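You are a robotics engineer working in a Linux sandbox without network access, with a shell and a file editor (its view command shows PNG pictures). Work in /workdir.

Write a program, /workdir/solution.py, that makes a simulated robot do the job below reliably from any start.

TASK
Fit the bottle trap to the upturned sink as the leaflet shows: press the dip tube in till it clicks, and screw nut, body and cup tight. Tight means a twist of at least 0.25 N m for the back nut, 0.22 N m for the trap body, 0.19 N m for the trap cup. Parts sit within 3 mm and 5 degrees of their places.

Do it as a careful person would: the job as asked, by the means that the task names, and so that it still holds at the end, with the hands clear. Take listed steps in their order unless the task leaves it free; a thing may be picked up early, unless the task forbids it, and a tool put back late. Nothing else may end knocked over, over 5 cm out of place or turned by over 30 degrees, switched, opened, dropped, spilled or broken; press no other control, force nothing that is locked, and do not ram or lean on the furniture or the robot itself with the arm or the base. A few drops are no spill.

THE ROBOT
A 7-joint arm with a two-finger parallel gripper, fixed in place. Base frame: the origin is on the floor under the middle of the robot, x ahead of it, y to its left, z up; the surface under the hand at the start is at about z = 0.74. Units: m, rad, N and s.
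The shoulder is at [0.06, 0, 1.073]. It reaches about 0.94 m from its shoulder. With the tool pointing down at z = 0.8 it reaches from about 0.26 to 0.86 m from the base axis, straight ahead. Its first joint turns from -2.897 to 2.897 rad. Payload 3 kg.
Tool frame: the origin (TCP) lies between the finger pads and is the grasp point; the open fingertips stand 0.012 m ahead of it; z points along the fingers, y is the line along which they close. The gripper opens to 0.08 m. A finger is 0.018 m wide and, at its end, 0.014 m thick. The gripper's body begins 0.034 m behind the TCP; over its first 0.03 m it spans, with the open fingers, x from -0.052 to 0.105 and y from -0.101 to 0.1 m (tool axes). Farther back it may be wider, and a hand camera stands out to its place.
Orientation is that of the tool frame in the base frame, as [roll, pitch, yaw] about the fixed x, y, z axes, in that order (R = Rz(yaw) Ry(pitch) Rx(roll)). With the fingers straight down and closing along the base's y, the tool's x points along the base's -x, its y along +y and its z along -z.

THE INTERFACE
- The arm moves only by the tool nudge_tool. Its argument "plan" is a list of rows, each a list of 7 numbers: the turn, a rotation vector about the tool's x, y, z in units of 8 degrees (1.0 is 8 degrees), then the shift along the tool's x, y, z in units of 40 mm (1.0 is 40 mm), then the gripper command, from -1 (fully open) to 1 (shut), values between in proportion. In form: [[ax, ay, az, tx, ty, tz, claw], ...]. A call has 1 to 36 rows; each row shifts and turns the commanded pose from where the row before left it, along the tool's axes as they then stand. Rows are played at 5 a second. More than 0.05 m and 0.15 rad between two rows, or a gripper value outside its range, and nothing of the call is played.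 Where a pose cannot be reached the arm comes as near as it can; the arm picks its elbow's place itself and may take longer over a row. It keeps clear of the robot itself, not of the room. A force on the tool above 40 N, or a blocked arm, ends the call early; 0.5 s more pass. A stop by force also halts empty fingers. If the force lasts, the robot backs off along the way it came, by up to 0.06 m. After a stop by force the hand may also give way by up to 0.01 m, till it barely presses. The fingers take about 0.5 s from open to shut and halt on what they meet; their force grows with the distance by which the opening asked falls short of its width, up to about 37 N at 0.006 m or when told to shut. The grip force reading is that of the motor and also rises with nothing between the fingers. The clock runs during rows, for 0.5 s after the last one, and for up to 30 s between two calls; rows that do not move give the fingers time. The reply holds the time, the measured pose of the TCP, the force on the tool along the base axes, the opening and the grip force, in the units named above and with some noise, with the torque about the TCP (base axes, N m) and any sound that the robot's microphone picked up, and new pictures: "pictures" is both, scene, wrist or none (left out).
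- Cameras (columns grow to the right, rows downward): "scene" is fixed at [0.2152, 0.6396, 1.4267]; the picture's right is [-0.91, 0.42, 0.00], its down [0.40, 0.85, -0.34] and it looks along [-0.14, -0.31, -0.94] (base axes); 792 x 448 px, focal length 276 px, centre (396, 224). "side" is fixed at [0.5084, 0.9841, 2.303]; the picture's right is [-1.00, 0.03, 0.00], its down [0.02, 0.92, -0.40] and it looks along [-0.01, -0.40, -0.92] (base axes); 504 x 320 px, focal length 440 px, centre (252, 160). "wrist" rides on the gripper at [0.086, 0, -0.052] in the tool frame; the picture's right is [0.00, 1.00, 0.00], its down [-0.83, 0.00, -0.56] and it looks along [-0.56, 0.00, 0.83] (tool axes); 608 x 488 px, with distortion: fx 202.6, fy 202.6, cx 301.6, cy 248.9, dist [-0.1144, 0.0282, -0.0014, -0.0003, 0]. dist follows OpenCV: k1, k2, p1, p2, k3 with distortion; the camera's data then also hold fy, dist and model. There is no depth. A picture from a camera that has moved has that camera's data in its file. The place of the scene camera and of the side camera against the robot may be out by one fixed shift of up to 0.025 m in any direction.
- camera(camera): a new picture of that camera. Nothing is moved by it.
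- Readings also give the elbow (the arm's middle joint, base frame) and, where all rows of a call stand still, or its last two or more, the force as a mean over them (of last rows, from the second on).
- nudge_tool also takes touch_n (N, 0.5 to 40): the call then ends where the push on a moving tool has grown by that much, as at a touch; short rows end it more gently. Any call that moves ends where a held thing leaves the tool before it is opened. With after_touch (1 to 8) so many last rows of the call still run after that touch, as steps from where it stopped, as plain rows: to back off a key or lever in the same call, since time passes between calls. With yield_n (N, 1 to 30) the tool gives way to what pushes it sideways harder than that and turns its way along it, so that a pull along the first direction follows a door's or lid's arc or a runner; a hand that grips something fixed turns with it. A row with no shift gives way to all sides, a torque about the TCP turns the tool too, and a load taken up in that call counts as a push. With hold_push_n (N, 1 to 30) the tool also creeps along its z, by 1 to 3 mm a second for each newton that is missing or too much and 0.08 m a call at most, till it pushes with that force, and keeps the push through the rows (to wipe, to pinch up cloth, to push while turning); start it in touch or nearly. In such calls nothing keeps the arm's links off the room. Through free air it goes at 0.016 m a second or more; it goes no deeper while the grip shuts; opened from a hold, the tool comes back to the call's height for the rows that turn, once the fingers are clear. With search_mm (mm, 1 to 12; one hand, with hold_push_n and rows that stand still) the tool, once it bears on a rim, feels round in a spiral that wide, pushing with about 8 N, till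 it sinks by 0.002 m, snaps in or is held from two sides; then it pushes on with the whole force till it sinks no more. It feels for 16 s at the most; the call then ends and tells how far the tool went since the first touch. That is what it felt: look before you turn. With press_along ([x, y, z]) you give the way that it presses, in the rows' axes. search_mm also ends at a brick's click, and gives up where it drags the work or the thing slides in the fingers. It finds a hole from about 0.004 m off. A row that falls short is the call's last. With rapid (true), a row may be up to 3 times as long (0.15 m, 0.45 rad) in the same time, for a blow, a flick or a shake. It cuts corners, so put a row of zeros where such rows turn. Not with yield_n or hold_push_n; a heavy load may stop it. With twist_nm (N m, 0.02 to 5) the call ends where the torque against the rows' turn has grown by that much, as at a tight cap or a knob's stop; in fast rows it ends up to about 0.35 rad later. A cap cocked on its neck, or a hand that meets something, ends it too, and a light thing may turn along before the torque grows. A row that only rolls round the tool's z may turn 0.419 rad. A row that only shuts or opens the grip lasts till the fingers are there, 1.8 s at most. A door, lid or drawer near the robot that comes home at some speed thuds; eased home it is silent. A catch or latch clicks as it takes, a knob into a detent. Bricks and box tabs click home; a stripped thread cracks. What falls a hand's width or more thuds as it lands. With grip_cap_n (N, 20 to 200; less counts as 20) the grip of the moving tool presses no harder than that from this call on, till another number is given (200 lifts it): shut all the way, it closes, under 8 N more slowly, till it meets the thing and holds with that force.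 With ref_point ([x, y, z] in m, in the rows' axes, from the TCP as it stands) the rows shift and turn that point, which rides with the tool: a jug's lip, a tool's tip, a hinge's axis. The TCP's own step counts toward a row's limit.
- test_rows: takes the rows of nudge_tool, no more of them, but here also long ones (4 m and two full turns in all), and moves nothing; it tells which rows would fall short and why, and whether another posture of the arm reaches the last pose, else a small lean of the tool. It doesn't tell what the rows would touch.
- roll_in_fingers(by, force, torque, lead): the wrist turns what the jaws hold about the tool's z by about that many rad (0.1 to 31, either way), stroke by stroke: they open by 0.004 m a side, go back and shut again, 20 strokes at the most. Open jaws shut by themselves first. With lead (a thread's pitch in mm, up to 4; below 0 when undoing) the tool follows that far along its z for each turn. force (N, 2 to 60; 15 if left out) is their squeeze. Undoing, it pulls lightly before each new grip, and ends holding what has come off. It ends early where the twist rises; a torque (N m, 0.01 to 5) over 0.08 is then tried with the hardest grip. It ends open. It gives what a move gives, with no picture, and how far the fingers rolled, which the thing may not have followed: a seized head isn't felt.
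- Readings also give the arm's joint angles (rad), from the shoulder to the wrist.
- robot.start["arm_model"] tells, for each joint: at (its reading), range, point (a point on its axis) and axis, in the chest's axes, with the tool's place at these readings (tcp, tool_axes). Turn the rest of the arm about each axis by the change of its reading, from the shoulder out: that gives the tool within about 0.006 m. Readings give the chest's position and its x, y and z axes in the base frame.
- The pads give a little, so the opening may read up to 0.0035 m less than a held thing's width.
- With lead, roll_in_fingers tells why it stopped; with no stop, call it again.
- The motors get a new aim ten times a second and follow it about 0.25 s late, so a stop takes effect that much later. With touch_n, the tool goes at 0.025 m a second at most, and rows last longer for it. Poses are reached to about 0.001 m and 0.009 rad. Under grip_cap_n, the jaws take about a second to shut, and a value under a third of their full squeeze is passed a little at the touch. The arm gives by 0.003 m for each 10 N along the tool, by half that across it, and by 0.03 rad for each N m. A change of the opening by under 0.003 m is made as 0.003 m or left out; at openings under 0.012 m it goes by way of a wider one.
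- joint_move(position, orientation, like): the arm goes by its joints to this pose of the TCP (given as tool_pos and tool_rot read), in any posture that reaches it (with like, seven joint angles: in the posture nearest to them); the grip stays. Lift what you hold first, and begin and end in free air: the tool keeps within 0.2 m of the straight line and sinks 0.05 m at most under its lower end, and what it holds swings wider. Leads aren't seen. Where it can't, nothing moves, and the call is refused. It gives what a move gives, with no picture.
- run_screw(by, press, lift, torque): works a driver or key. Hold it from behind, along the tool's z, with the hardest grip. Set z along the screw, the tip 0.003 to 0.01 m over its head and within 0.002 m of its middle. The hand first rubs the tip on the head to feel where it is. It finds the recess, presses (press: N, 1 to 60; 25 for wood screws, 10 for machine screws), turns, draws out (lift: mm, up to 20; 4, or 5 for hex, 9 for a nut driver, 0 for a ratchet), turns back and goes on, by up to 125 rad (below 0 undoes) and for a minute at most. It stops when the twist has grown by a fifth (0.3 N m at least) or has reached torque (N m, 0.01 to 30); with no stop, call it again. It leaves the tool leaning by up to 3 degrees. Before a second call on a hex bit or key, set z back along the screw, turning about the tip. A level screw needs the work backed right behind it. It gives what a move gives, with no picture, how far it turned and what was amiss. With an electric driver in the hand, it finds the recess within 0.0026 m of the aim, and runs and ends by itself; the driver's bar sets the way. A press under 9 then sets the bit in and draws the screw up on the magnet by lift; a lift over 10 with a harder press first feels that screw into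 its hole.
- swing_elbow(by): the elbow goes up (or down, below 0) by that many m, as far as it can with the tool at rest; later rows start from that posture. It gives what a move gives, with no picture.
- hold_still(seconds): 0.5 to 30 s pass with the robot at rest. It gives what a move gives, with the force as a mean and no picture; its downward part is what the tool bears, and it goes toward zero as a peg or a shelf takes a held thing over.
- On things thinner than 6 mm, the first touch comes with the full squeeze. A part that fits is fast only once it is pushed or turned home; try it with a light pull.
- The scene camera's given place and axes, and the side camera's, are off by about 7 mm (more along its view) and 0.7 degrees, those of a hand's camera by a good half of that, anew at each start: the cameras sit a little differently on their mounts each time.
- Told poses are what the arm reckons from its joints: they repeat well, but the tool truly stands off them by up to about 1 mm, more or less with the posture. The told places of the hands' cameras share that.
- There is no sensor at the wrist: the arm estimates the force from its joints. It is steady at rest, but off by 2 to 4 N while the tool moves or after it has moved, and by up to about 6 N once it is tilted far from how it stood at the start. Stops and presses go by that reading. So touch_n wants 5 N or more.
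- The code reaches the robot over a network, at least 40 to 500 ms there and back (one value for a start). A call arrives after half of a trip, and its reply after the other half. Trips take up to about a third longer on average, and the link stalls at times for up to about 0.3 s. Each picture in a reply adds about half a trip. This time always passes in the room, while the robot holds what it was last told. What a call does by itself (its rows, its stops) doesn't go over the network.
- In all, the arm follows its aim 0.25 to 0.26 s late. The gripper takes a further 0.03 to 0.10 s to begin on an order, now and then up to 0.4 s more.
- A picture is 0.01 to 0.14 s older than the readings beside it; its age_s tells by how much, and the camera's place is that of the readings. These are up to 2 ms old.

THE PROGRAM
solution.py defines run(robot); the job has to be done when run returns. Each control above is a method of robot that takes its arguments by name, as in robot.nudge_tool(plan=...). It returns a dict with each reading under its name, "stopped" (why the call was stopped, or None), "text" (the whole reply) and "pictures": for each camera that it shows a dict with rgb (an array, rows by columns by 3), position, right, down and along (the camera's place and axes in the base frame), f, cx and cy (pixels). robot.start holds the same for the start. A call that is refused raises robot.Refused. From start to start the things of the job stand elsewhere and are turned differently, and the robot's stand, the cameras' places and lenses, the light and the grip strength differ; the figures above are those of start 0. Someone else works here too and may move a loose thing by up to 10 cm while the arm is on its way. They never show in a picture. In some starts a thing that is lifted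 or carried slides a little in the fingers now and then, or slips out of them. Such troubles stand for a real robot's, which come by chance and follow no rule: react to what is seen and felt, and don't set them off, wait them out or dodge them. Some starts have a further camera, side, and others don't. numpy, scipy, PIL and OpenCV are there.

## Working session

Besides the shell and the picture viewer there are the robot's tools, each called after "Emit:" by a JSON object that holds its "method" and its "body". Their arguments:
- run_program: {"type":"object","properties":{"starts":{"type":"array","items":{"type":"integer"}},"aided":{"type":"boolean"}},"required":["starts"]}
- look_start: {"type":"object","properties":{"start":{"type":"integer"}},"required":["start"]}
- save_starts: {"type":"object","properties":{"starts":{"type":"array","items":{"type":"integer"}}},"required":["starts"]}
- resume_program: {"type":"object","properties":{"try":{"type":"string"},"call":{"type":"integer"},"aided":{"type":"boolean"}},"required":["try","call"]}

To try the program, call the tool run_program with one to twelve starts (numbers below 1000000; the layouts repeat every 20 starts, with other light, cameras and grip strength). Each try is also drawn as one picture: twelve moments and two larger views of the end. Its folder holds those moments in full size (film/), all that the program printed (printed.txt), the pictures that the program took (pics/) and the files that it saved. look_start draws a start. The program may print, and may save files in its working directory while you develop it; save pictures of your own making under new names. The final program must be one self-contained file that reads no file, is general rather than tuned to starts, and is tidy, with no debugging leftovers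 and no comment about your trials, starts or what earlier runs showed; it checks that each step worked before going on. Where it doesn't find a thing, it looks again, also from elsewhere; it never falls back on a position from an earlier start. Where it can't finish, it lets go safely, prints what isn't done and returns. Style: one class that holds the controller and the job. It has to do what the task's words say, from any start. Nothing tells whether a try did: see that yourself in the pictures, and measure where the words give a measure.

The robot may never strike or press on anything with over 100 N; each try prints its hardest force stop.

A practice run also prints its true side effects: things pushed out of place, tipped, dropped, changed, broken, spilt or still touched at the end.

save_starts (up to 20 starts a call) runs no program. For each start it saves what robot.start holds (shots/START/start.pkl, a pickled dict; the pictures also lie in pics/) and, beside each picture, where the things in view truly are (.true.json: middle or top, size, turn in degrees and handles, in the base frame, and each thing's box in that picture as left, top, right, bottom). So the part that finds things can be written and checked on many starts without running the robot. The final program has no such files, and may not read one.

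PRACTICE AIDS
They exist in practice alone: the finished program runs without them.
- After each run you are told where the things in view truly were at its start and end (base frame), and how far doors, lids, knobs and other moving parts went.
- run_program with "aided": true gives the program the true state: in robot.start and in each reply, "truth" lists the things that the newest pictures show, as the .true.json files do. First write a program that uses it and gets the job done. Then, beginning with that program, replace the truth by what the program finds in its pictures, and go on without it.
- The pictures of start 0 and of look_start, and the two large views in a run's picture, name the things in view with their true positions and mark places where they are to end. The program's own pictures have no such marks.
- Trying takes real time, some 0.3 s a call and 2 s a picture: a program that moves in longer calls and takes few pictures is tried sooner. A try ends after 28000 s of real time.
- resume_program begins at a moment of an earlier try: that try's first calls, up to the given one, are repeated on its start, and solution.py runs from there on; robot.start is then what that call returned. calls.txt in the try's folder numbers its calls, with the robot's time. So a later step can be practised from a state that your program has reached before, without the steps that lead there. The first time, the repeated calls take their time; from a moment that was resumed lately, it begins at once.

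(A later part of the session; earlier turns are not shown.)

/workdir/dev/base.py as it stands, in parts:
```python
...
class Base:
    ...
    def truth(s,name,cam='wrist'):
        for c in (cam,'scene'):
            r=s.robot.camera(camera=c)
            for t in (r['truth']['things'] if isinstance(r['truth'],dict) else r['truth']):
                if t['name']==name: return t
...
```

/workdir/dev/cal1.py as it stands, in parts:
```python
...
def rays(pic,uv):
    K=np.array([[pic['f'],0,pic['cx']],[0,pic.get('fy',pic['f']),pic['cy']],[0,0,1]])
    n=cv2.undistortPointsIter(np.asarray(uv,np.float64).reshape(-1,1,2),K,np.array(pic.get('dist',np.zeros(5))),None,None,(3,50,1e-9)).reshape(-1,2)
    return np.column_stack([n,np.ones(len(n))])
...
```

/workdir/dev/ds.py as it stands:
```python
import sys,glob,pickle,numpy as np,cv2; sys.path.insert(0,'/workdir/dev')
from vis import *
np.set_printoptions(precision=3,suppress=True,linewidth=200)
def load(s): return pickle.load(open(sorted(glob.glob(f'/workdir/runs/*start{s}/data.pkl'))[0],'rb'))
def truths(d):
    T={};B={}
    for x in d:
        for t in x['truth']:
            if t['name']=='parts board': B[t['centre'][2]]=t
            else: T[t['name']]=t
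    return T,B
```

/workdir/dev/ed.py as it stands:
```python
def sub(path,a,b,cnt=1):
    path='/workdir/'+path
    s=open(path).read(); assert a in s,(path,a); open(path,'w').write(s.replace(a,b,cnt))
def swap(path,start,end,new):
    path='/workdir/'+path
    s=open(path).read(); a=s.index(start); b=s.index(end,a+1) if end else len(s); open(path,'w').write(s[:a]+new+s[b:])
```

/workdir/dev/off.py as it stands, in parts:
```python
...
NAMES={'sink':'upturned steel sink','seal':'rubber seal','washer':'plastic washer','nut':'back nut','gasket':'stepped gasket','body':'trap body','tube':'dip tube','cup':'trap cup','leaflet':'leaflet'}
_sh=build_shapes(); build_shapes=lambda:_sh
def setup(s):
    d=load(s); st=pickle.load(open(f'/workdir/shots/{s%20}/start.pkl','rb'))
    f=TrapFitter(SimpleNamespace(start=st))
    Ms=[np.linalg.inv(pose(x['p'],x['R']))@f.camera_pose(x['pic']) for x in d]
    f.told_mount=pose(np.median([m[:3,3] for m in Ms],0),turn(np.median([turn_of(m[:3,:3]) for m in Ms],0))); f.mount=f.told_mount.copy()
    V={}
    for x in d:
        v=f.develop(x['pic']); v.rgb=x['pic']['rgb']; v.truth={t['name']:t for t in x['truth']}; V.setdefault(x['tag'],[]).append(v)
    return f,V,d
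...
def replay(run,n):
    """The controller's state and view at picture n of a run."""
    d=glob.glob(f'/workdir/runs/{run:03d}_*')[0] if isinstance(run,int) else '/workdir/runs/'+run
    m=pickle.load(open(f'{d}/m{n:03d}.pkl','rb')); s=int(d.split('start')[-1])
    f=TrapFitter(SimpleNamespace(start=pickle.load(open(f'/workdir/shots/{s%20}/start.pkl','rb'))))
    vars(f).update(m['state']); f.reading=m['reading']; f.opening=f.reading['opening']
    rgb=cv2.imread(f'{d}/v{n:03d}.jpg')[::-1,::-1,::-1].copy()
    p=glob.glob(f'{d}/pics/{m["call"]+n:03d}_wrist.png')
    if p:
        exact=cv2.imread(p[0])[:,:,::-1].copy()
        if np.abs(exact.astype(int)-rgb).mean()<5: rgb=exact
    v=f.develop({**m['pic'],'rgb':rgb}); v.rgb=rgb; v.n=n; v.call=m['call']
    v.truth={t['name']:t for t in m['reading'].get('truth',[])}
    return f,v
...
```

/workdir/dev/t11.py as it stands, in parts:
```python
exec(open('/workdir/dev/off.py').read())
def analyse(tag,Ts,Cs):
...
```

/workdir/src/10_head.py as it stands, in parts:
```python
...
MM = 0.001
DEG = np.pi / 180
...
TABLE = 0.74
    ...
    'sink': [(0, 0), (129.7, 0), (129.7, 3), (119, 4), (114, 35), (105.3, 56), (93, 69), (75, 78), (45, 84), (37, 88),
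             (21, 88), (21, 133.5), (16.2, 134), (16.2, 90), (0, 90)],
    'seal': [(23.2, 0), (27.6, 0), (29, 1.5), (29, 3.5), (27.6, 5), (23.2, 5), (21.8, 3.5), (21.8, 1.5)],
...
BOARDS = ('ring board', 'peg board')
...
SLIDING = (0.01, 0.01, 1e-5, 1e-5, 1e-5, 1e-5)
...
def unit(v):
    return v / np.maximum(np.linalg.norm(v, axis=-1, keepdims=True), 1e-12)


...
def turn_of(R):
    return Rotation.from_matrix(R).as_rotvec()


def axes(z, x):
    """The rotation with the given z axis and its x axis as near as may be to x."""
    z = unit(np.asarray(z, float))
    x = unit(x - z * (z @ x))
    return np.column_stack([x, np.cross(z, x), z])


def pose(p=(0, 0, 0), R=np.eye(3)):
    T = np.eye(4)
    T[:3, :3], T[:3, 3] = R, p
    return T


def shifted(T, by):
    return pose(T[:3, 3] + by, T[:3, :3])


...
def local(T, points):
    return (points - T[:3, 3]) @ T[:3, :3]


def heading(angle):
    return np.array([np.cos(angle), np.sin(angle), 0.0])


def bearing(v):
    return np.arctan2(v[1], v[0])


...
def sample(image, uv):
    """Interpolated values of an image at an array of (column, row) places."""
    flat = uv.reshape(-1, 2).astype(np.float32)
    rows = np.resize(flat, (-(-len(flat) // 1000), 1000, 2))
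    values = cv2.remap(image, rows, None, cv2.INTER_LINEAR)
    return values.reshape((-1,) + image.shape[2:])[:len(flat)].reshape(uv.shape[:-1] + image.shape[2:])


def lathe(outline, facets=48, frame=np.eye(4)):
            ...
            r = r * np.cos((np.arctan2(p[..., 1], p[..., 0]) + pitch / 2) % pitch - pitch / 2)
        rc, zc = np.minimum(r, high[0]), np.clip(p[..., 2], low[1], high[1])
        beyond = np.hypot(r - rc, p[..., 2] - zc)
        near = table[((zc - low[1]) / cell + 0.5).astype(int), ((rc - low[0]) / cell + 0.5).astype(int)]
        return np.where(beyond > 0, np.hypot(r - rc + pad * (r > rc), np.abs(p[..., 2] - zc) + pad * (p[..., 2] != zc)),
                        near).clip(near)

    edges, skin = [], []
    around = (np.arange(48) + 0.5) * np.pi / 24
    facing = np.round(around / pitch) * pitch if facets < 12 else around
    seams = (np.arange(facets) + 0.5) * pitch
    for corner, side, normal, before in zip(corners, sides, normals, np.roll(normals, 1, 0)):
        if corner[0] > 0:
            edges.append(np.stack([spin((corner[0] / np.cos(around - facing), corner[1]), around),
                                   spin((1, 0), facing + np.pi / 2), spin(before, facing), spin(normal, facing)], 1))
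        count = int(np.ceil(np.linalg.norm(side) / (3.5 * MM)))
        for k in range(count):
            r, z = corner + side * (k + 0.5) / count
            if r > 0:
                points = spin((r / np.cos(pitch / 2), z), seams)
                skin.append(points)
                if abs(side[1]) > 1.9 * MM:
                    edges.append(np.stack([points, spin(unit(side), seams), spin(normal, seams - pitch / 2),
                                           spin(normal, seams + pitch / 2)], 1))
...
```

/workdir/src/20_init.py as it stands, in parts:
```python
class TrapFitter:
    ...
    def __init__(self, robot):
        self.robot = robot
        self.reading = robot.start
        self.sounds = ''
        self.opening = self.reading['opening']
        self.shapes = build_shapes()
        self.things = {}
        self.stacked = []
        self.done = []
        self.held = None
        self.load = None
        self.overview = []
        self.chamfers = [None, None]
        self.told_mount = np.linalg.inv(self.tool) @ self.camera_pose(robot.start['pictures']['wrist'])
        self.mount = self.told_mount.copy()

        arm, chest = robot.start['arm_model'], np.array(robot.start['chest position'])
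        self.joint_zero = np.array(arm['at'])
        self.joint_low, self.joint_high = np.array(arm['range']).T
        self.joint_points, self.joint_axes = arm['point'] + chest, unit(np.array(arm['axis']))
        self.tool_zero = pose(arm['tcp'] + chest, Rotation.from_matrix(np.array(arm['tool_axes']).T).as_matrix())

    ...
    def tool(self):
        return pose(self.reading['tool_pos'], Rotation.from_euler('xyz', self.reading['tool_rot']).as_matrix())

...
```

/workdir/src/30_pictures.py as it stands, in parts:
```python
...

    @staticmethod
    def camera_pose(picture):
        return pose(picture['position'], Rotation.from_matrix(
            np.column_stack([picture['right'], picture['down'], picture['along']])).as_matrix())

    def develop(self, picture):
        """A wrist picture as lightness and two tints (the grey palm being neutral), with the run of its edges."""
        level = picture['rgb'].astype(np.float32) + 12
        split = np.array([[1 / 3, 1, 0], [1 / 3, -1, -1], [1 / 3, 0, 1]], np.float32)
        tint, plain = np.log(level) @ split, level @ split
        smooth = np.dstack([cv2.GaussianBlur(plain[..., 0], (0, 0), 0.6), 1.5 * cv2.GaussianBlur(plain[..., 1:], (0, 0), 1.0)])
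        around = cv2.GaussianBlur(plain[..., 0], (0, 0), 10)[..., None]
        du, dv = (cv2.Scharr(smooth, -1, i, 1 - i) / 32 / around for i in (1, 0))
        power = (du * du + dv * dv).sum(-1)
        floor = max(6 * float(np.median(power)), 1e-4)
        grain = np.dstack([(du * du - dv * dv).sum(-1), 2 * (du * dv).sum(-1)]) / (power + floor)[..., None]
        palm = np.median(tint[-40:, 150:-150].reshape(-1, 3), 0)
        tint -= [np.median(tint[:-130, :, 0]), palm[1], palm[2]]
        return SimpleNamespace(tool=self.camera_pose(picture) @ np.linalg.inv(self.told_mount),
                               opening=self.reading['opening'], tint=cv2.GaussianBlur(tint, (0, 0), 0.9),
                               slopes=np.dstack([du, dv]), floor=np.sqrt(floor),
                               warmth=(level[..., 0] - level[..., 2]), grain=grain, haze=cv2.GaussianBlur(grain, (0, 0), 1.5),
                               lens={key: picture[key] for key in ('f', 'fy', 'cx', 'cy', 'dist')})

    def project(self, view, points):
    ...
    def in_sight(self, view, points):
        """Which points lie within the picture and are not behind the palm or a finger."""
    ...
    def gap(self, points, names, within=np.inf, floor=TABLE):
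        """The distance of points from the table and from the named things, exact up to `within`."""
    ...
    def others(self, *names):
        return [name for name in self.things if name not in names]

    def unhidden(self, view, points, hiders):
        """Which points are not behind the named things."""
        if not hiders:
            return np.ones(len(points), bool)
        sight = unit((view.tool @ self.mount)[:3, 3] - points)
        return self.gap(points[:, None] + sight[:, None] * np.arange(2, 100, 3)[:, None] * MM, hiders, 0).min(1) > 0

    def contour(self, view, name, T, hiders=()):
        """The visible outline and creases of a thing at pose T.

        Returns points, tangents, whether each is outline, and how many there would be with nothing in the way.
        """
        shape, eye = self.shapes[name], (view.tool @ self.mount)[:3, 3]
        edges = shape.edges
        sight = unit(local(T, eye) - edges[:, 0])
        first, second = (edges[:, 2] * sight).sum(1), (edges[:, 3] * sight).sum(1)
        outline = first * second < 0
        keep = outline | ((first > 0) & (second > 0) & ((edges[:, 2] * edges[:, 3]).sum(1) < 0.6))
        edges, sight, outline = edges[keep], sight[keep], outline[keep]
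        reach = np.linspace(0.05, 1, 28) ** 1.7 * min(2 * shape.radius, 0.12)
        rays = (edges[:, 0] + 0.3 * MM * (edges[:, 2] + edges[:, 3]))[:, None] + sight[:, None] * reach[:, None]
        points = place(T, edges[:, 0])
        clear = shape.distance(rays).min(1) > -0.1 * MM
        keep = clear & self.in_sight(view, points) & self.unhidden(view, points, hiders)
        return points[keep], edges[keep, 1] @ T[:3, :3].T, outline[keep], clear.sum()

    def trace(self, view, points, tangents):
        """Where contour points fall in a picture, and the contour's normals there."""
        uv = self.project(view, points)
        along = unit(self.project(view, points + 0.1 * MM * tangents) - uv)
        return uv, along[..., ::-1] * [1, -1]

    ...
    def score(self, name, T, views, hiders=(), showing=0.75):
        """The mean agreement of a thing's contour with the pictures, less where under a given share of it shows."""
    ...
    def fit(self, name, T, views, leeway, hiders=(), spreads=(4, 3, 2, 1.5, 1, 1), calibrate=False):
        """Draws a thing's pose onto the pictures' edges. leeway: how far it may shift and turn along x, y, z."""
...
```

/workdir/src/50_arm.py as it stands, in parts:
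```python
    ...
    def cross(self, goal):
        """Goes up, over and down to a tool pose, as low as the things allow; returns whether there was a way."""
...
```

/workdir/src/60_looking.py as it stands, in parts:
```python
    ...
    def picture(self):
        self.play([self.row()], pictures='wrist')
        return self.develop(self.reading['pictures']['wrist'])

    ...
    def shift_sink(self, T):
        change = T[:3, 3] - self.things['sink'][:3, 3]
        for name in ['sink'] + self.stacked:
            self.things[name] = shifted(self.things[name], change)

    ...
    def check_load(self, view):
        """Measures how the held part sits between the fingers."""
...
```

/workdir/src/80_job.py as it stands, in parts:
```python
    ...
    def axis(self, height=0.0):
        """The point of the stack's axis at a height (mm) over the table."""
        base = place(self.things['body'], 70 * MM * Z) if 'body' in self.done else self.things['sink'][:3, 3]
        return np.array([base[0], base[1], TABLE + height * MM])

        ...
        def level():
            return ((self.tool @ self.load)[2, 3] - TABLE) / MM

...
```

View /workdir/dev/a.png

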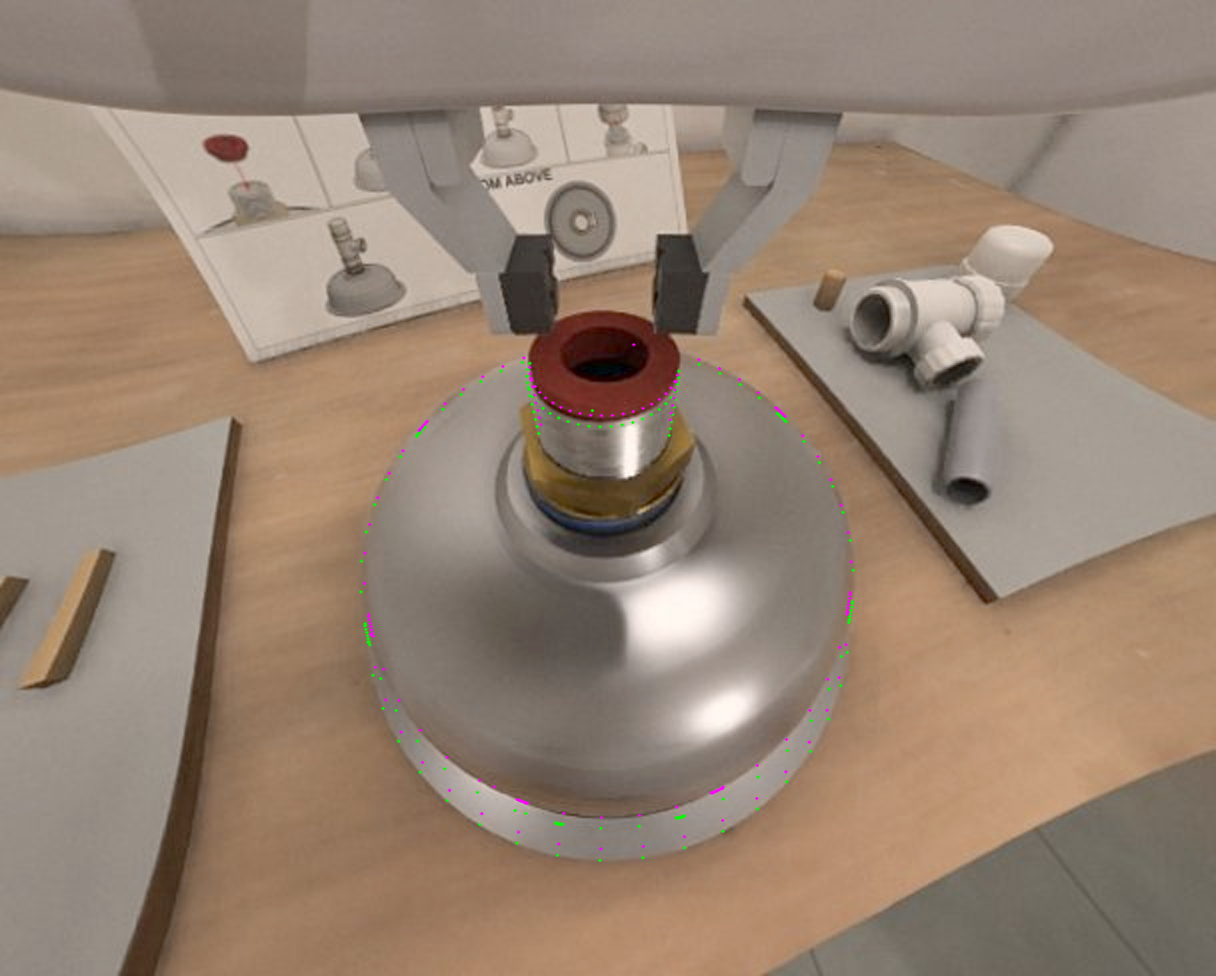

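```bash
cd /workdir; python - <<'E'
import sys; sys.path.insert(0,'dev')
from ed import *
sub('src/30_pictures.py','''    @staticmethod
    def camera_pose(picture):
        return pose(picture['position'], Rotation.from_matrix(
            np.column_stack([picture['right'], picture['down'], picture['along']])).as_matrix())

''','')
sub('src/30_pictures.py','''        return SimpleNamespace(tool=self.camera_pose(picture) @ np.linalg.inv(self.told_mount),
                               opening=self.reading['opening'], tint=cv2.GaussianBlur(tint, (0, 0), 0.9),
                               slopes=np.dstack([du, dv]), floor=np.sqrt(floor),
                               warmth=(level[..., 0] - level[..., 2]), grain=grain, haze=cv2.GaussianBlur(grain, (0, 0), 1.5),
''','''        return SimpleNamespace(tool=self.tool, opening=self.reading['opening'],
                               tint=cv2.GaussianBlur(tint, (0, 0), 0.9), warmth=level[..., 0] - level[..., 2],
                               slopes=np.dstack([du, dv]), floor=np.sqrt(floor),
                               grain=grain, haze=cv2.GaussianBlur(grain, (0, 0), 1.5),
''')
sub('src/20_init.py','''        self.told_mount = np.linalg.inv(self.tool) @ self.camera_pose(robot.start['pictures']['wrist'])
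''','''
        camera = robot.start['pictures']['wrist']
        eye = pose(camera['position'], axes(camera['along'], np.array(camera['right'])))
        self.told_mount = np.linalg.inv(self.tool) @ eye
''')
sub('dev/off.py','''    Ms=[np.linalg.inv(pose(x['p'],x['R']))@f.camera_pose(x['pic']) for x in d]''','''    Ms=[np.linalg.inv(pose(x['p'],x['R']))@camera_pose(x['pic']) for x in d]''')
sub('dev/off.py','''v=f.develop(x['pic']); v.rgb''','''v=f.develop(x['pic']); v.tool=pose(x['p'],x['R']); v.rgb''')
sub('dev/off.py','''def setup(s):''','''def camera_pose(p): return pose(p['position'],axes(p['along'],np.array(p['right'])))
def setup(s):''')
sub('dev/off.py','''{m["call"]+n:03d}_wrist''','''{m["call"]:03d}_wrist''')
E
ls runs/030_start13/pics | tail -6; grep -n "track_sink" runs/030_start13/log.txt | cut -c1-140
cat > dev/t12.py <<'E'
exec(open('/workdir/dev/off.py').read())
R={n:replay(30,n) for n in range(4,68)}
f,_=R[11]; f.mount=f.told_mount.copy(); views=[R[n][1] for n in range(4,11)]
S=f.fit('sink',f.things['sink'],views,SLIDING,spreads=(8,6,4,3,2,1.5,1,1),calibrate=True); M=f.mount
print('sink',S[:3,3]*1e3,views[0].truth[NAMES['sink']]['centre'],'mount',M[:3,3]*1e3,turn_of(f.told_mount[:3,:3].T@M[:3,:3])/DEG)
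for v in views: print(v.n,(f.fit('sink',S,[v],SLIDING,spreads=(2,1,1))-S)[:2,3]*1e3)
for n in [19,20,21,22,27,28,29,30,35,36,37,38,39,40,41,42,43,44,56,57,58,59,60,61,62,63,64,65,66,67]:
    f,v=R[n]; f.mount=M
    t=np.array(v.truth[NAMES['sink']]['centre']); T0=pose([t[0]+0.001,t[1]+0.0003,TABLE]); f.shift_sink(T0)
    if f.held:
        f.check_load(v)
    hid=f.others('sink','leaflet',*BOARDS); out=[]
    for sp in ((4,3,2,1,1),(1.5,1,1)):
        T=f.fit('sink',T0,[v],SLIDING,hid,sp); out+=[(T[:2,3]-t[:2])*1e3,round(f.score('sink',T,[v],hid,0.2),2)]
    print(n,v.call,f.held,*out, f.load[:3,3]*1e3 if f.held else '')
E
python dev/t12.py
```

```text
425_wrist.json
425_wrist.png
438_wrist.json
438_wrist.png
441_wrist.json
441_wrist.png
97:[61 98s]        < track_sink [view] = True sink at [443.1 227.  806.9] tilt 0.0 err [ 2.1  1.  -0.1] true tilt 0 (0s)
104:[66 103s]        < track_sink [view] = True sink at [442.8 226.8 806.9] tilt 0.0 err [ 1.8  0.8 -0.1] true tilt 0 (0s)
121:[77 118s]        < track_sink [view,view] = True sink at [443.2 226.9 806.9] tilt 0.0 err [ 2.2  0.9 -0.1] true tilt 0 (0s)
159:[96 149s]        < track_sink [view] = True sink at [443.2 226.9 806.9] tilt 0.0 err [ 2.2  0.9 -0.1] true tilt 0 (0s)
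166:[101 154s]        < track_sink [view] = True sink at [443.  226.9 806.9] tilt 0.0 err [ 2.   0.9 -0.1] true tilt 0 (0s)
188:[117 180s]        < track_sink [view,view] = True sink at [443.2 226.9 806.9] tilt 0.0 err [ 2.2  0.9 -0.1] true tilt 0 (0s)
226:[136 213s]        < track_sink [view] = True sink at [439.6 227.  806.9] tilt 0.0 err [-1.4  1.  -0.1] true tilt 0 (0s)
233:[141 218s]        < track_sink [view] = True sink at [439.1 226.5 806.9] tilt 0.0 err [-1.9  0.5 -0.1] true tilt 0 (0s)
240:[146 223s]        < track_sink [view] = True sink at [439.7 226.9 806.9] tilt 0.0 err [-1.3  0.9 -0.1] true tilt 0 (0s)
247:[151 228s]        < track_sink [view] = True sink at [439.4 226.7 806.9] tilt 0.0 err [-1.6  0.7 -0.1] true tilt 0 (0s)
254:[156 233s]        < track_sink [view] = True sink at [439.5 226.6 806.9] tilt 0.0 err [-1.5  0.6 -0.1] true tilt 0 (0s)
383:[256 408s]        < track_sink [view,view] = True sink at [442.3 227.7 806.9] tilt 0.0 err [ 1.3  0.7 -0.1] true tilt 0 (0s)
393:[260 420s]          < track_sink [view] = True sink at [442.4 227.6 806.9] tilt 0.0 err [ 1.4  0.6 -0.1] true tilt 0 (0s)
427:[286 453s]        < track_sink [view,view] = True sink at [442.7 228.5 806.9] tilt 0.0 err [ 1.7  0.5 -0.1] true tilt 0 (0s)
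505:[329 521s]        < track_sink [view] = True sink at [442.4 228.3 806.9] tilt 0.0 err [ 1.4  0.3 -0.1] true tilt 0 (0s)
512:[334 526s]        < track_sink [view] = True sink at [442.5 228.4 806.9] tilt 0.0 err [ 1.5  0.4 -0.1] true tilt 0 (0s)
519:[339 532s]        < track_sink [view] = True sink at [442.5 228.1 806.9] tilt 0.0 err [ 1.5  0.1 -0.1] true tilt 0 (0s)
523:[341 534s]        < track_sink [view] = True sink at [442.5 228.3 806.9] tilt 0.0 err [ 1.5  0.3 -0.1] true tilt 0 (0s)
543:[355 551s]        < track_sink [view,view] = True sink at [442.7 228.3 806.9] tilt 0.0 err [ 1.7  0.3 -0.1] true tilt 0 (0s)
552:[359 556s]        < track_sink [view] = True sink at [446.2 229.8 806.9] tilt 0.0 err [ 5.2  1.8 -0.1] true tilt 0 (0s)
575:[375 583s]        < track_sink [view,view] = True sink at [443.3 228.6 806.9] tilt 0.0 err [ 2.3  0.6 -0.1] true tilt 0 (0s)
584:[379 588s]        < track_sink [view] = True sink at [446.  230.1 806.9] tilt 0.0 err [ 5.   2.1 -0.1] true tilt 0 (0s)
604:[394 612s]        < track_sink [view,view] = True sink at [443.2 228.5 806.9] tilt 0.0 err [ 2.2  0.5 -0.1] true tilt 0 (0s)
sink [441.65 226.37 740.  ] [0.441, 0.226, 0.807] mount [ 88.09  -2.35 -48.31] [ 0.41  0.21 -0.05]
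4 [ 0.35 -0.12]
5 [0.12 0.1 ]
6 [ 0.02 -0.03]
7 [0.5 0.2]
8 [-0.14  0.02]
9 [-0.2   0.41]
10 [-0.   -0.14]
19 61 seal [0.75 0.3 ] 0.49 [0.75 0.3 ] 0.49 [  0.16 -24.51   9.48]
20 66 seal [3.63 2.53] 0.53 [0.38 0.46] 0.53 [  0.19 -24.48   9.49]
21 74 None [0.66 0.21] 0.64 [0.66 0.21] 0.64 
22 77 None [0.3 0.5] 0.63 [0.3 0.5] 0.63 
27 96 washer [0.45 0.14] 0.51 [0.45 0.14] 0.51 [0.72 0.   8.45]
28 101 washer [0.32 0.35] 0.64 [0.31 0.36] 0.64 [ 0.68 -0.01  8.45]
29 114 None [0.65 0.02] 0.6 [0.65 0.02] 0.6 
30 117 None [0.83 0.51] 0.64 [0.83 0.52] 0.64 
35 136 nut [-2.46  0.61] 0.65 [0.94 0.68] 0.56 [ 1.19 -0.01 15.22]
36 141 nut [-3.    0.17] 0.66 [1.18 0.38] 0.57 [ 1.26 -0.02 15.26]
37 146 nut [-2.62  0.59] 0.65 [1.05 0.72] 0.61 [ 1.23 -0.01 15.32]
38 151 nut [-2.69  0.29] 0.65 [1.37 0.64] 0.53 [ 1.19 -0.   15.34]
39 156 nut [-3.02  0.14] 0.67 [1.04 0.37] 0.55 [ 1.17 -0.   15.39]
40 253 None [-0.03 -0.05] 0.63 [-0.03 -0.06] 0.63 
41 256 None [-0.34  0.17] 0.63 [-0.34  0.17] 0.63 
42 260 None [-0.08  0.36] 0.64 [-0.07  0.36] 0.64 
43 283 None [ 0.27 -0.32] 0.6 [ 0.27 -0.33] 0.6 
44 286 None [-0.05 -0.21] 0.63 [-0.05 -0.21] 0.63 
56 329 gasket [ 0.16 -0.65] 0.62 [ 0.16 -0.65] 0.62 [-13.62   0.12  27.14]
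57 334 gasket [3.08 2.13] 0.56 [ 0.06 -0.6 ] 0.51 [-10.82   0.1   25.19]
58 339 gasket [3.03 2.41] 0.57 [ 0.09 -0.46] 0.54 [-13.18   0.11  26.76]
59 341 gasket [3.36 2.12] 0.56 [ 0.14 -0.57] 0.51 [-13.19   0.13  26.82]
60 352 None [2.11 3.05] 0.75 [0.97 1.06] 0.56 
61 355 None [ 4.98 -0.54] 0.76 [0.36 0.45] 0.58 
62 359 None [3.53 0.95] 0.71 [ 2.31 -0.01] 0.58 
63 372 None [ 4.43 -0.76] 0.8 [ 2.28 -0.28] 0.65 
64 375 None [2.14 3.87] 0.76 [0.58 0.64] 0.58 
65 379 None [3.4  1.41] 0.73 [1.41 0.97] 0.61 
66 391 None [ 4.21 -0.17] 0.78 [2.56 0.1 ] 0.65 
67 394 None [2.58 2.74] 0.72 [ 0.35 -0.04] 0.53 
```

```bash
cd /workdir; cat >> dev/off.py <<'E'
def crop(f,v,point,items,half=70,scale=5,gamma=0.75):
    c=np.round(f.project(v,point))
    im=cv2.getRectSubPix(v.rgb[:,:,::-1].copy(),(2*half+1,2*half+1),(float(c[0]),float(c[1])))
    im=(255*(cv2.resize(im,None,fx=scale,fy=scale,interpolation=cv2.INTER_CUBIC)/255.)**gamma).astype('uint8')
    for name,T,col in items:
        p,t,o,_=f.contour(v,name,T,f.others(name,'leaflet',*BOARDS))
        for q in (f.project(v,p)-c+half+0.5)*scale-0.5: cv2.circle(im,(int(q[0]*16),int(q[1]*16)),20,col,-1,cv2.LINE_AA,4)
    return im[::-1,::-1].copy()
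E
cat > dev/t13.py <<'E'
exec(open('/workdir/dev/off.py').read())
R={n:replay(30,n) for n in list(range(4,12))+[39,20,28,58]}
f,_=R[11]; f.mount=f.told_mount.copy(); views=[R[n][1] for n in range(4,11)]
S=f.fit('sink',f.things['sink'],views,SLIDING,spreads=(8,6,4,3,2,1.5,1,1),calibrate=True); M=f.mount
ims=[]
for n in (39,20,28,58):
    f,v=R[n]; f.mount=M; T0=S if n<50 else shifted(S,np.array([-0.5,1,0])*MM); f.shift_sink(T0); f.check_load(v)
    T=f.fit('sink',T0,[v],SLIDING,f.others('sink','leaflet',*BOARDS),(4,3,2,1,1))
    ims.append(crop(f,v,f.axis(130),[('sink',T0,(0,255,0)),('sink',T,(255,0,255))],60,5))
cv2.imwrite('dev/a.png',np.vstack([np.hstack(ims[:2]),np.hstack(ims[2:])]))
E
python dev/t13.py
```

```text
(no output)
```

View /workdir/dev/a.png

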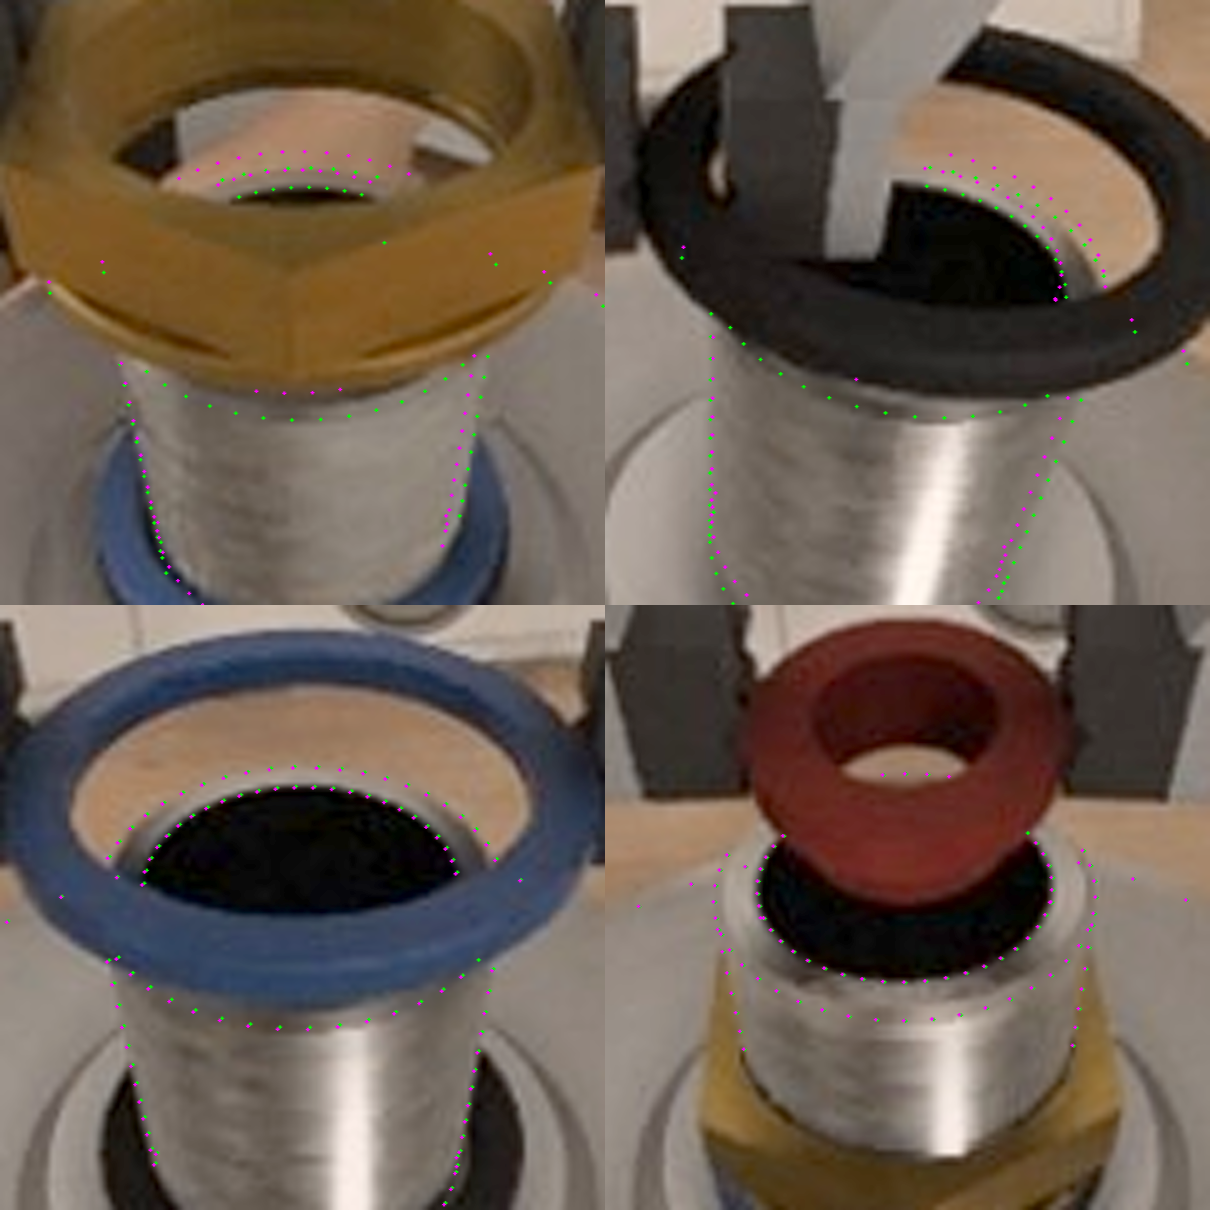

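```bash
cd /workdir; python - <<'E'
import sys; sys.path.insert(0,'dev')
from ed import *
sub('src/10_head.py','''(21, 88), (21, 133.5), (16.2, 134),''','''(21, 88), (21, 132.8), (19.8, 134), (16.2, 134),''')
sub('src/10_head.py','''    around = (np.arange(48) + 0.5) * np.pi / 24
    facing = np.round(around / pitch) * pitch if facets < 12 else around
    seams''','''    seams''')
sub('src/10_head.py','''        if corner[0] > 0:
            edges''','''        if corner[0] > 0:
            around = (np.arange(48) + 0.5) * np.pi / 24 if corner[0] < 0.1 else np.arange(144) * np.pi / 72
            facing = np.round(around / pitch) * pitch if facets < 12 else around
            edges''')
sub('src/30_pictures.py','''    def unhidden(self, view, points, hiders):
        """Which points are not behind the named things."""''','''    def unhidden(self, view, points, hiders, margin=0):
        """Which points are not behind the named things, nor within a margin of them."""''')
sub('src/30_pictures.py','''        return self.gap(points[:, None] + sight[:, None] * np.arange(2, 100, 3)[:, None] * MM, hiders, 0).min(1) > 0''',
'''        rays = points[:, None] + sight[:, None] * np.arange(2, 100, 3)[:, None] * MM
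        return self.gap(rays, hiders, margin, -1).min(1) > margin''')
sub('src/30_pictures.py','''        keep = clear & self.in_sight(view, points) & self.unhidden(view, points, hiders)''','''        margin = 3 * MM * (name == 'sink' or name in self.done)
        keep = clear & self.in_sight(view, points) & self.unhidden(view, points, hiders, margin)''')
E
python dev/t12.py
```

```text
sink [441.69 226.37 740.  ] [0.441, 0.226, 0.807] mount [ 87.84  -2.29 -48.06] [ 0.47  0.18 -0.03]
4 [ 0.24 -0.22]
5 [0.07 0.1 ]
6 [0.02 0.04]
7 [0.6  0.23]
8 [-0.14  0.04]
9 [-0.16  0.4 ]
10 [ 0.02 -0.14]
19 61 seal [0.81 0.39] 0.54 [0.81 0.38] 0.54 [  0.27 -24.48   9.53]
20 66 seal [0.37 0.59] 0.5 [0.37 0.58] 0.5 [  0.22 -24.46   9.54]
21 74 None [0.71 0.32] 0.61 [0.71 0.32] 0.61 
22 77 None [0.75 0.95] 0.6 [0.75 0.95] 0.6 
27 96 washer [0.54 0.23] 0.57 [0.54 0.23] 0.57 [0.91 0.01 8.49]
28 101 washer [0.48 0.44] 0.62 [0.48 0.44] 0.62 [0.88 0.   8.47]
29 114 None [0.68 0.07] 0.61 [0.68 0.07] 0.61 
30 117 None [1.07 0.6 ] 0.65 [1.07 0.6 ] 0.65 
35 136 nut [1.24 0.6 ] 0.58 [1.25 0.6 ] 0.58 [ 1.54 -0.   15.23]
36 141 nut [-2.88  0.44] 0.66 [1.07 0.36] 0.52 [ 1.46  0.   15.26]
37 146 nut [-2.68  0.62] 0.64 [1.09 0.59] 0.58 [ 1.44  0.01 15.31]
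38 151 nut [-2.71  0.57] 0.62 [1.34 0.55] 0.55 [ 1.4   0.01 15.35]
39 156 nut [-2.97  0.45] 0.64 [0.97 0.27] 0.52 [ 1.28  0.01 15.4 ]
40 253 None [-0.01  0.01] 0.63 [-0.01  0.01] 0.63 
41 256 None [-0.16  0.31] 0.65 [-0.16  0.3 ] 0.65 
42 260 None [0.26 0.29] 0.64 [0.26 0.29] 0.64 
43 283 None [ 0.4 -0.1] 0.61 [ 0.4 -0.1] 0.61 
44 286 None [-0.01 -0.08] 0.65 [-0.01 -0.08] 0.65 
56 329 gasket [ 0.28 -0.6 ] 0.65 [ 0.27 -0.6 ] 0.65 [-13.63   0.12  27.37]
57 334 gasket [ 0.17 -0.41] 0.55 [ 0.16 -0.41] 0.55 [-12.44   0.11  26.51]
58 339 gasket [ 0.2 -0.3] 0.56 [ 0.2 -0.3] 0.56 [-13.24   0.11  27.02]
59 341 gasket [ 0.29 -0.42] 0.56 [ 0.29 -0.42] 0.56 [-13.28   0.13  27.1 ]
60 352 None [1.34 3.27] 0.69 [ 0.18 -0.28] 0.56 
61 355 None [ 4.07 -0.35] 0.7 [0.6  0.64] 0.58 
62 359 None [3.35 2.05] 0.63 [ 0.17 -0.05] 0.51 
63 372 None [ 4.05 -0.78] 0.69 [0.53 0.23] 0.58 
64 375 None [ 0.5  -0.21] 0.54 [ 0.5  -0.21] 0.54 
65 379 None [2.95 2.16] 0.65 [0.19 0.09] 0.54 
66 391 None [ 4.39 -0.39] 0.69 [0.85 0.6 ] 0.58 
67 394 None [ 0.49 -0.09] 0.55 [ 0.48 -0.09] 0.55 
```

```bash
cd /workdir; cat > dev/t13.py <<'E'
exec(open('/workdir/dev/off.py').read())
R={n:replay(30,n) for n in list(range(4,12))+[39,61,62]}
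f,_=R[11]; f.mount=f.told_mount.copy(); views=[R[n][1] for n in range(4,11)]
S=f.fit('sink',f.things['sink'],views,SLIDING,spreads=(8,6,4,3,2,1.5,1,1),calibrate=True); M=f.mount
ims=[]
for n in (61,62):
    f,v=R[n]; f.mount=M; T0=shifted(S,np.array([-0.3,1.6,0])*MM); f.shift_sink(T0)
    T=f.fit('sink',T0,[v],SLIDING,f.others('sink','leaflet',*BOARDS),(4,3,2,1,1))
    eye=(v.tool@M)[:3,3]; b=bearing(eye-S[:3,3])
    it=[('sink',T0,(0,255,0)),('sink',T,(255,0,255))]
    ims.append(np.hstack([crop(f,v,p,it,40,5) for p in (f.axis(3)+0.122*heading(b),f.axis(10)+0.122*heading(b+1.1),f.axis(120))]))
cv2.imwrite('dev/a.png',np.vstack(ims))
E
python dev/t13.py
```

```text
(no output)
```

View /workdir/dev/a.png

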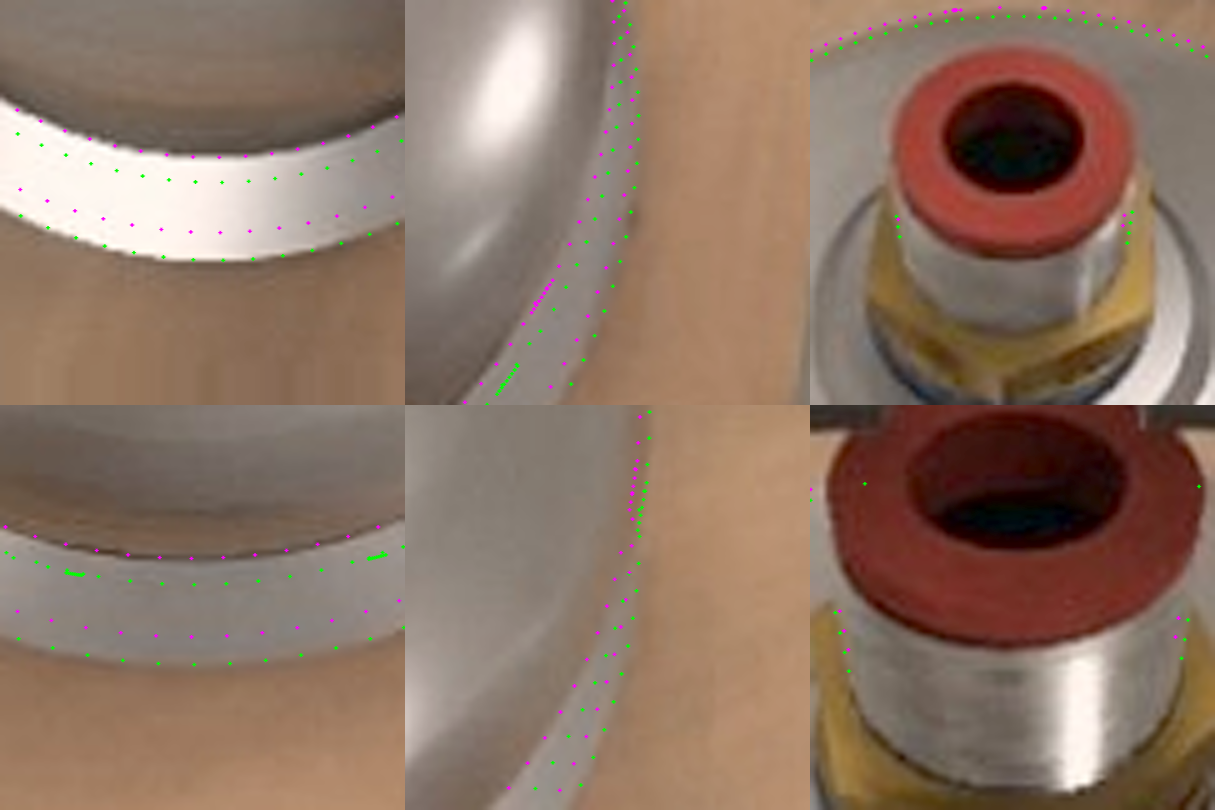

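```bash
cd /workdir; cat > dev/t14.py <<'E'
exec(open('/workdir/dev/off.py').read())
data=[]
for s in (20,21,22,25,27,30,33,36,38):
    f,V,d=setup(s); 
    if s==20: print({k:len(v) for k,v in V.items()})
    t=[x for vs in V.values() for v in vs for n,x in v.truth.items() if n==NAMES['sink']][0]
    T=pose([*t['centre'][:2],TABLE]); f.things={'sink':T}
    views=[v for vs in V.values() for v in vs if np.linalg.norm((v.tool@f.mount)[:2,3]-T[:2,3])<0.2]
    T=f.fit('sink',T,views,SLIDING,spreads=(8,6,4,3,2,1.5,1,1),calibrate=True); f.things['sink']=T
    print(s,len(views),(T[:2,3]-t['centre'][:2])*1e3,f.mount[:3,3]*1e3)
    for v in views:
        p,tg,o,_=f.contour(v,'sink',T); q=local(T,p); r=np.hypot(q[:,0],q[:,1]); rad=np.c_[q[:,:2]/r[:,None],0*r]
        eye=(v.tool@f.mount)[:3,3]; sight=unit(eye-p); across=unit(np.cross(sight,tg)); across*=np.sign((across*rad).sum(1))[:,None]
        steps=np.arange(-7,7.1,0.25)
        uv=f.project(v,p[:,None]+across[:,None]*steps[:,None]*MM); _,nm=f.trace(v,p,tg)
        du,dv=sample(v.slopes[...,:3],uv),sample(v.slopes[...,3:],uv)
        sl=np.linalg.norm(du*nm[:,0,None,None]+dv*nm[:,1,None,None],axis=-1); sl/=sl.max(1,keepdims=True)+0.01
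        data+= [(round(a*1e3,1),round(b*1e3,1),oo,x,(ac*ra).sum(),ac[2]) for a,b,oo,x,ac,ra in zip(r,q[:,2],o,sl,across,rad)]
import collections
G=collections.defaultdict(list)
for r,z,o,x,cr,cz in data: G[(z,r,bool(o),int(np.floor(cz*2.5+0.5)))].append((x,cr,cz))
for k in sorted(G):
    if len(G[k])<150: continue
    m=np.mean([x[0] for x in G[k]],0); pk=[i for i in range(1,len(m)-1) if m[i]>m[i-1] and m[i]>m[i+1] and m[i]>0.6*m.max()]
    print(k,len(G[k]),'n=(%.2f %.2f)'%(np.mean([x[1] for x in G[k]]),np.mean([x[2] for x in G[k]])),[(round(steps[i]+0.125*(m[i+1]-m[i-1])/(2*m[i]-m[i-1]-m[i+1]),2),round(float(m[i]),2)) for i in pk])
E
python dev/t14.py | sed 's/np.float64//g;s/np.float32//g'
```

```text
{'first': 1, 'over': 3, 'sink': 6, 'board': 4, 'rubber seal': 2, 'plastic washer': 2, 'stepped gasket': 2, 'back nut': 2, 'trap body': 2, 'dip tube': 2, 'end': 1, 'trap cup': 2}
20 9 [-0.36 -0.04] [ 89.76  -4.85 -49.46]Traceback (most recent call last):
  File "/workdir/dev/t14.py", line 16, in <module>
    du,dv=sample(v.slopes[...,:3],uv),sample(v.slopes[...,3:],uv)
          ~~~~~~^^^^^^^^^^^^^^^^^^^^^
  File "<string>", line 151, in sample
cv2.error: OpenCV(4.12.0) /io/opencv/modules/imgproc/src/imgwarp.cpp:1703: error: (-215:Assertion failed) !_map1.empty() in function 'remap'
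```

```bash
cd /workdir; sed -i "s/p,tg,o,_=f.contour(v,'sink',T); q=/p,tg,o,_=f.contour(v,'sink',T)\n        if not len(p): continue\n        q=/" dev/t14.py; python dev/t14.py | sed 's/np.float64//g;s/np.float32//g'
```

```text
{'first': 1, 'over': 3, 'sink': 6, 'board': 4, 'rubber seal': 2, 'plastic washer': 2, 'stepped gasket': 2, 'back nut': 2, 'trap body': 2, 'dip tube': 2, 'end': 1, 'trap cup': 2}
20 9 [-0.36 -0.04] [ 89.76  -4.85 -49.46]
21 10 [0.16 0.01] [ 89.28  -0.44 -55.87]
22 13 [-0.27 -0.48] [ 82.99  -1.72 -51.46]
25 11 [ 0.17 -0.27] [ 85.95   1.06 -50.14]
27 10 [-0.29 -0.3 ] [ 85.74   2.48 -52.64]
30 12 [ 0.53 -0.22] [ 85.03   0.77 -51.9 ]
33 11 [0.47 0.35] [ 81.24   0.61 -47.5 ]
36 12 [-0.63  0.04] [ 86.28   2.24 -52.7 ]
38 10 [-0.1   0.27] [ 87.61  -1.27 -47.36]
((0.0), (129.7), True, 0) 354 n=(0.99 -0.10) [((0.19), 0.87)]
((3.0), (129.7), False, 0) 349 n=(0.99 -0.10) [((0.49), 0.89)]
((3.0), (129.7), True, 0) 1091 n=(0.99 0.11) [((0.25), 0.89)]
((3.0), (129.7), True, 1) 4344 n=(0.94 0.33) [((0.07), 0.86)]
((4.0), (119.0), False, 0) 1250 n=(0.99 0.03) [((-3.2), 0.84)]
((4.0), (119.0), True, 0) 186 n=(0.98 0.17) [((-3.41), 0.87)]
((35.0), (114.0), True, 0) 497 n=(0.98 0.18) [((-3.5), 0.88)]
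((35.0), (114.0), True, 1) 2924 n=(0.95 0.30) [((-2.89), 0.55), ((4.47), 0.53)]
((56.0), (105.3), True, 1) 3482 n=(0.88 0.48) [((0.18), 0.79)]
((56.0), (105.3), True, 2) 697 n=(0.77 0.64) [((1.23), 0.86)]
((69.0), (93.0), True, 2) 243 n=(0.65 0.76) [((2.3), 0.8)]
((88.0), (21.0), False, -1) 465 n=(0.95 -0.30) [((-0.56), 0.65)]
((88.0), (21.0), False, 0) 675 n=(0.99 -0.09) [((-4.11), 0.44), ((-0.26), 0.72)]
((88.0), (21.0), True, 0) 223 n=(1.00 0.04) [((0.13), 0.55)]
((90.0), (16.2), False, 0) 402 n=(0.99 0.13) [((1.29), 0.39), ((3.98), 0.37), ((4.4), 0.37)]
((90.0), (16.2), False, 1) 764 n=(0.94 0.33) [((-1.72), 0.53)]
((132.8), (21.0), True, 0) 561 n=(0.99 0.10) [((-4.88), 0.88)]
((132.8), (21.0), True, 1) 1042 n=(0.92 0.36) [((-4.26), 0.86)]
((134.0), (16.2), False, 0) 551 n=(0.99 0.10) [((-0.12), 0.88)]
((134.0), (16.2), False, 1) 978 n=(0.93 0.35) [((-0.11), 0.91)]
((134.0), (16.2), False, 2) 299 n=(0.60 0.78) [((-0.11), 0.94)]
((134.0), (16.2), True, -1) 565 n=(0.93 -0.34) [((0.01), 0.92)]
((134.0), (16.2), True, 0) 589 n=(0.99 -0.09) [((-0.14), 0.92)]
((134.0), (19.8), True, 2) 220 n=(0.53 0.84) [((-2.15), 0.79)]
```

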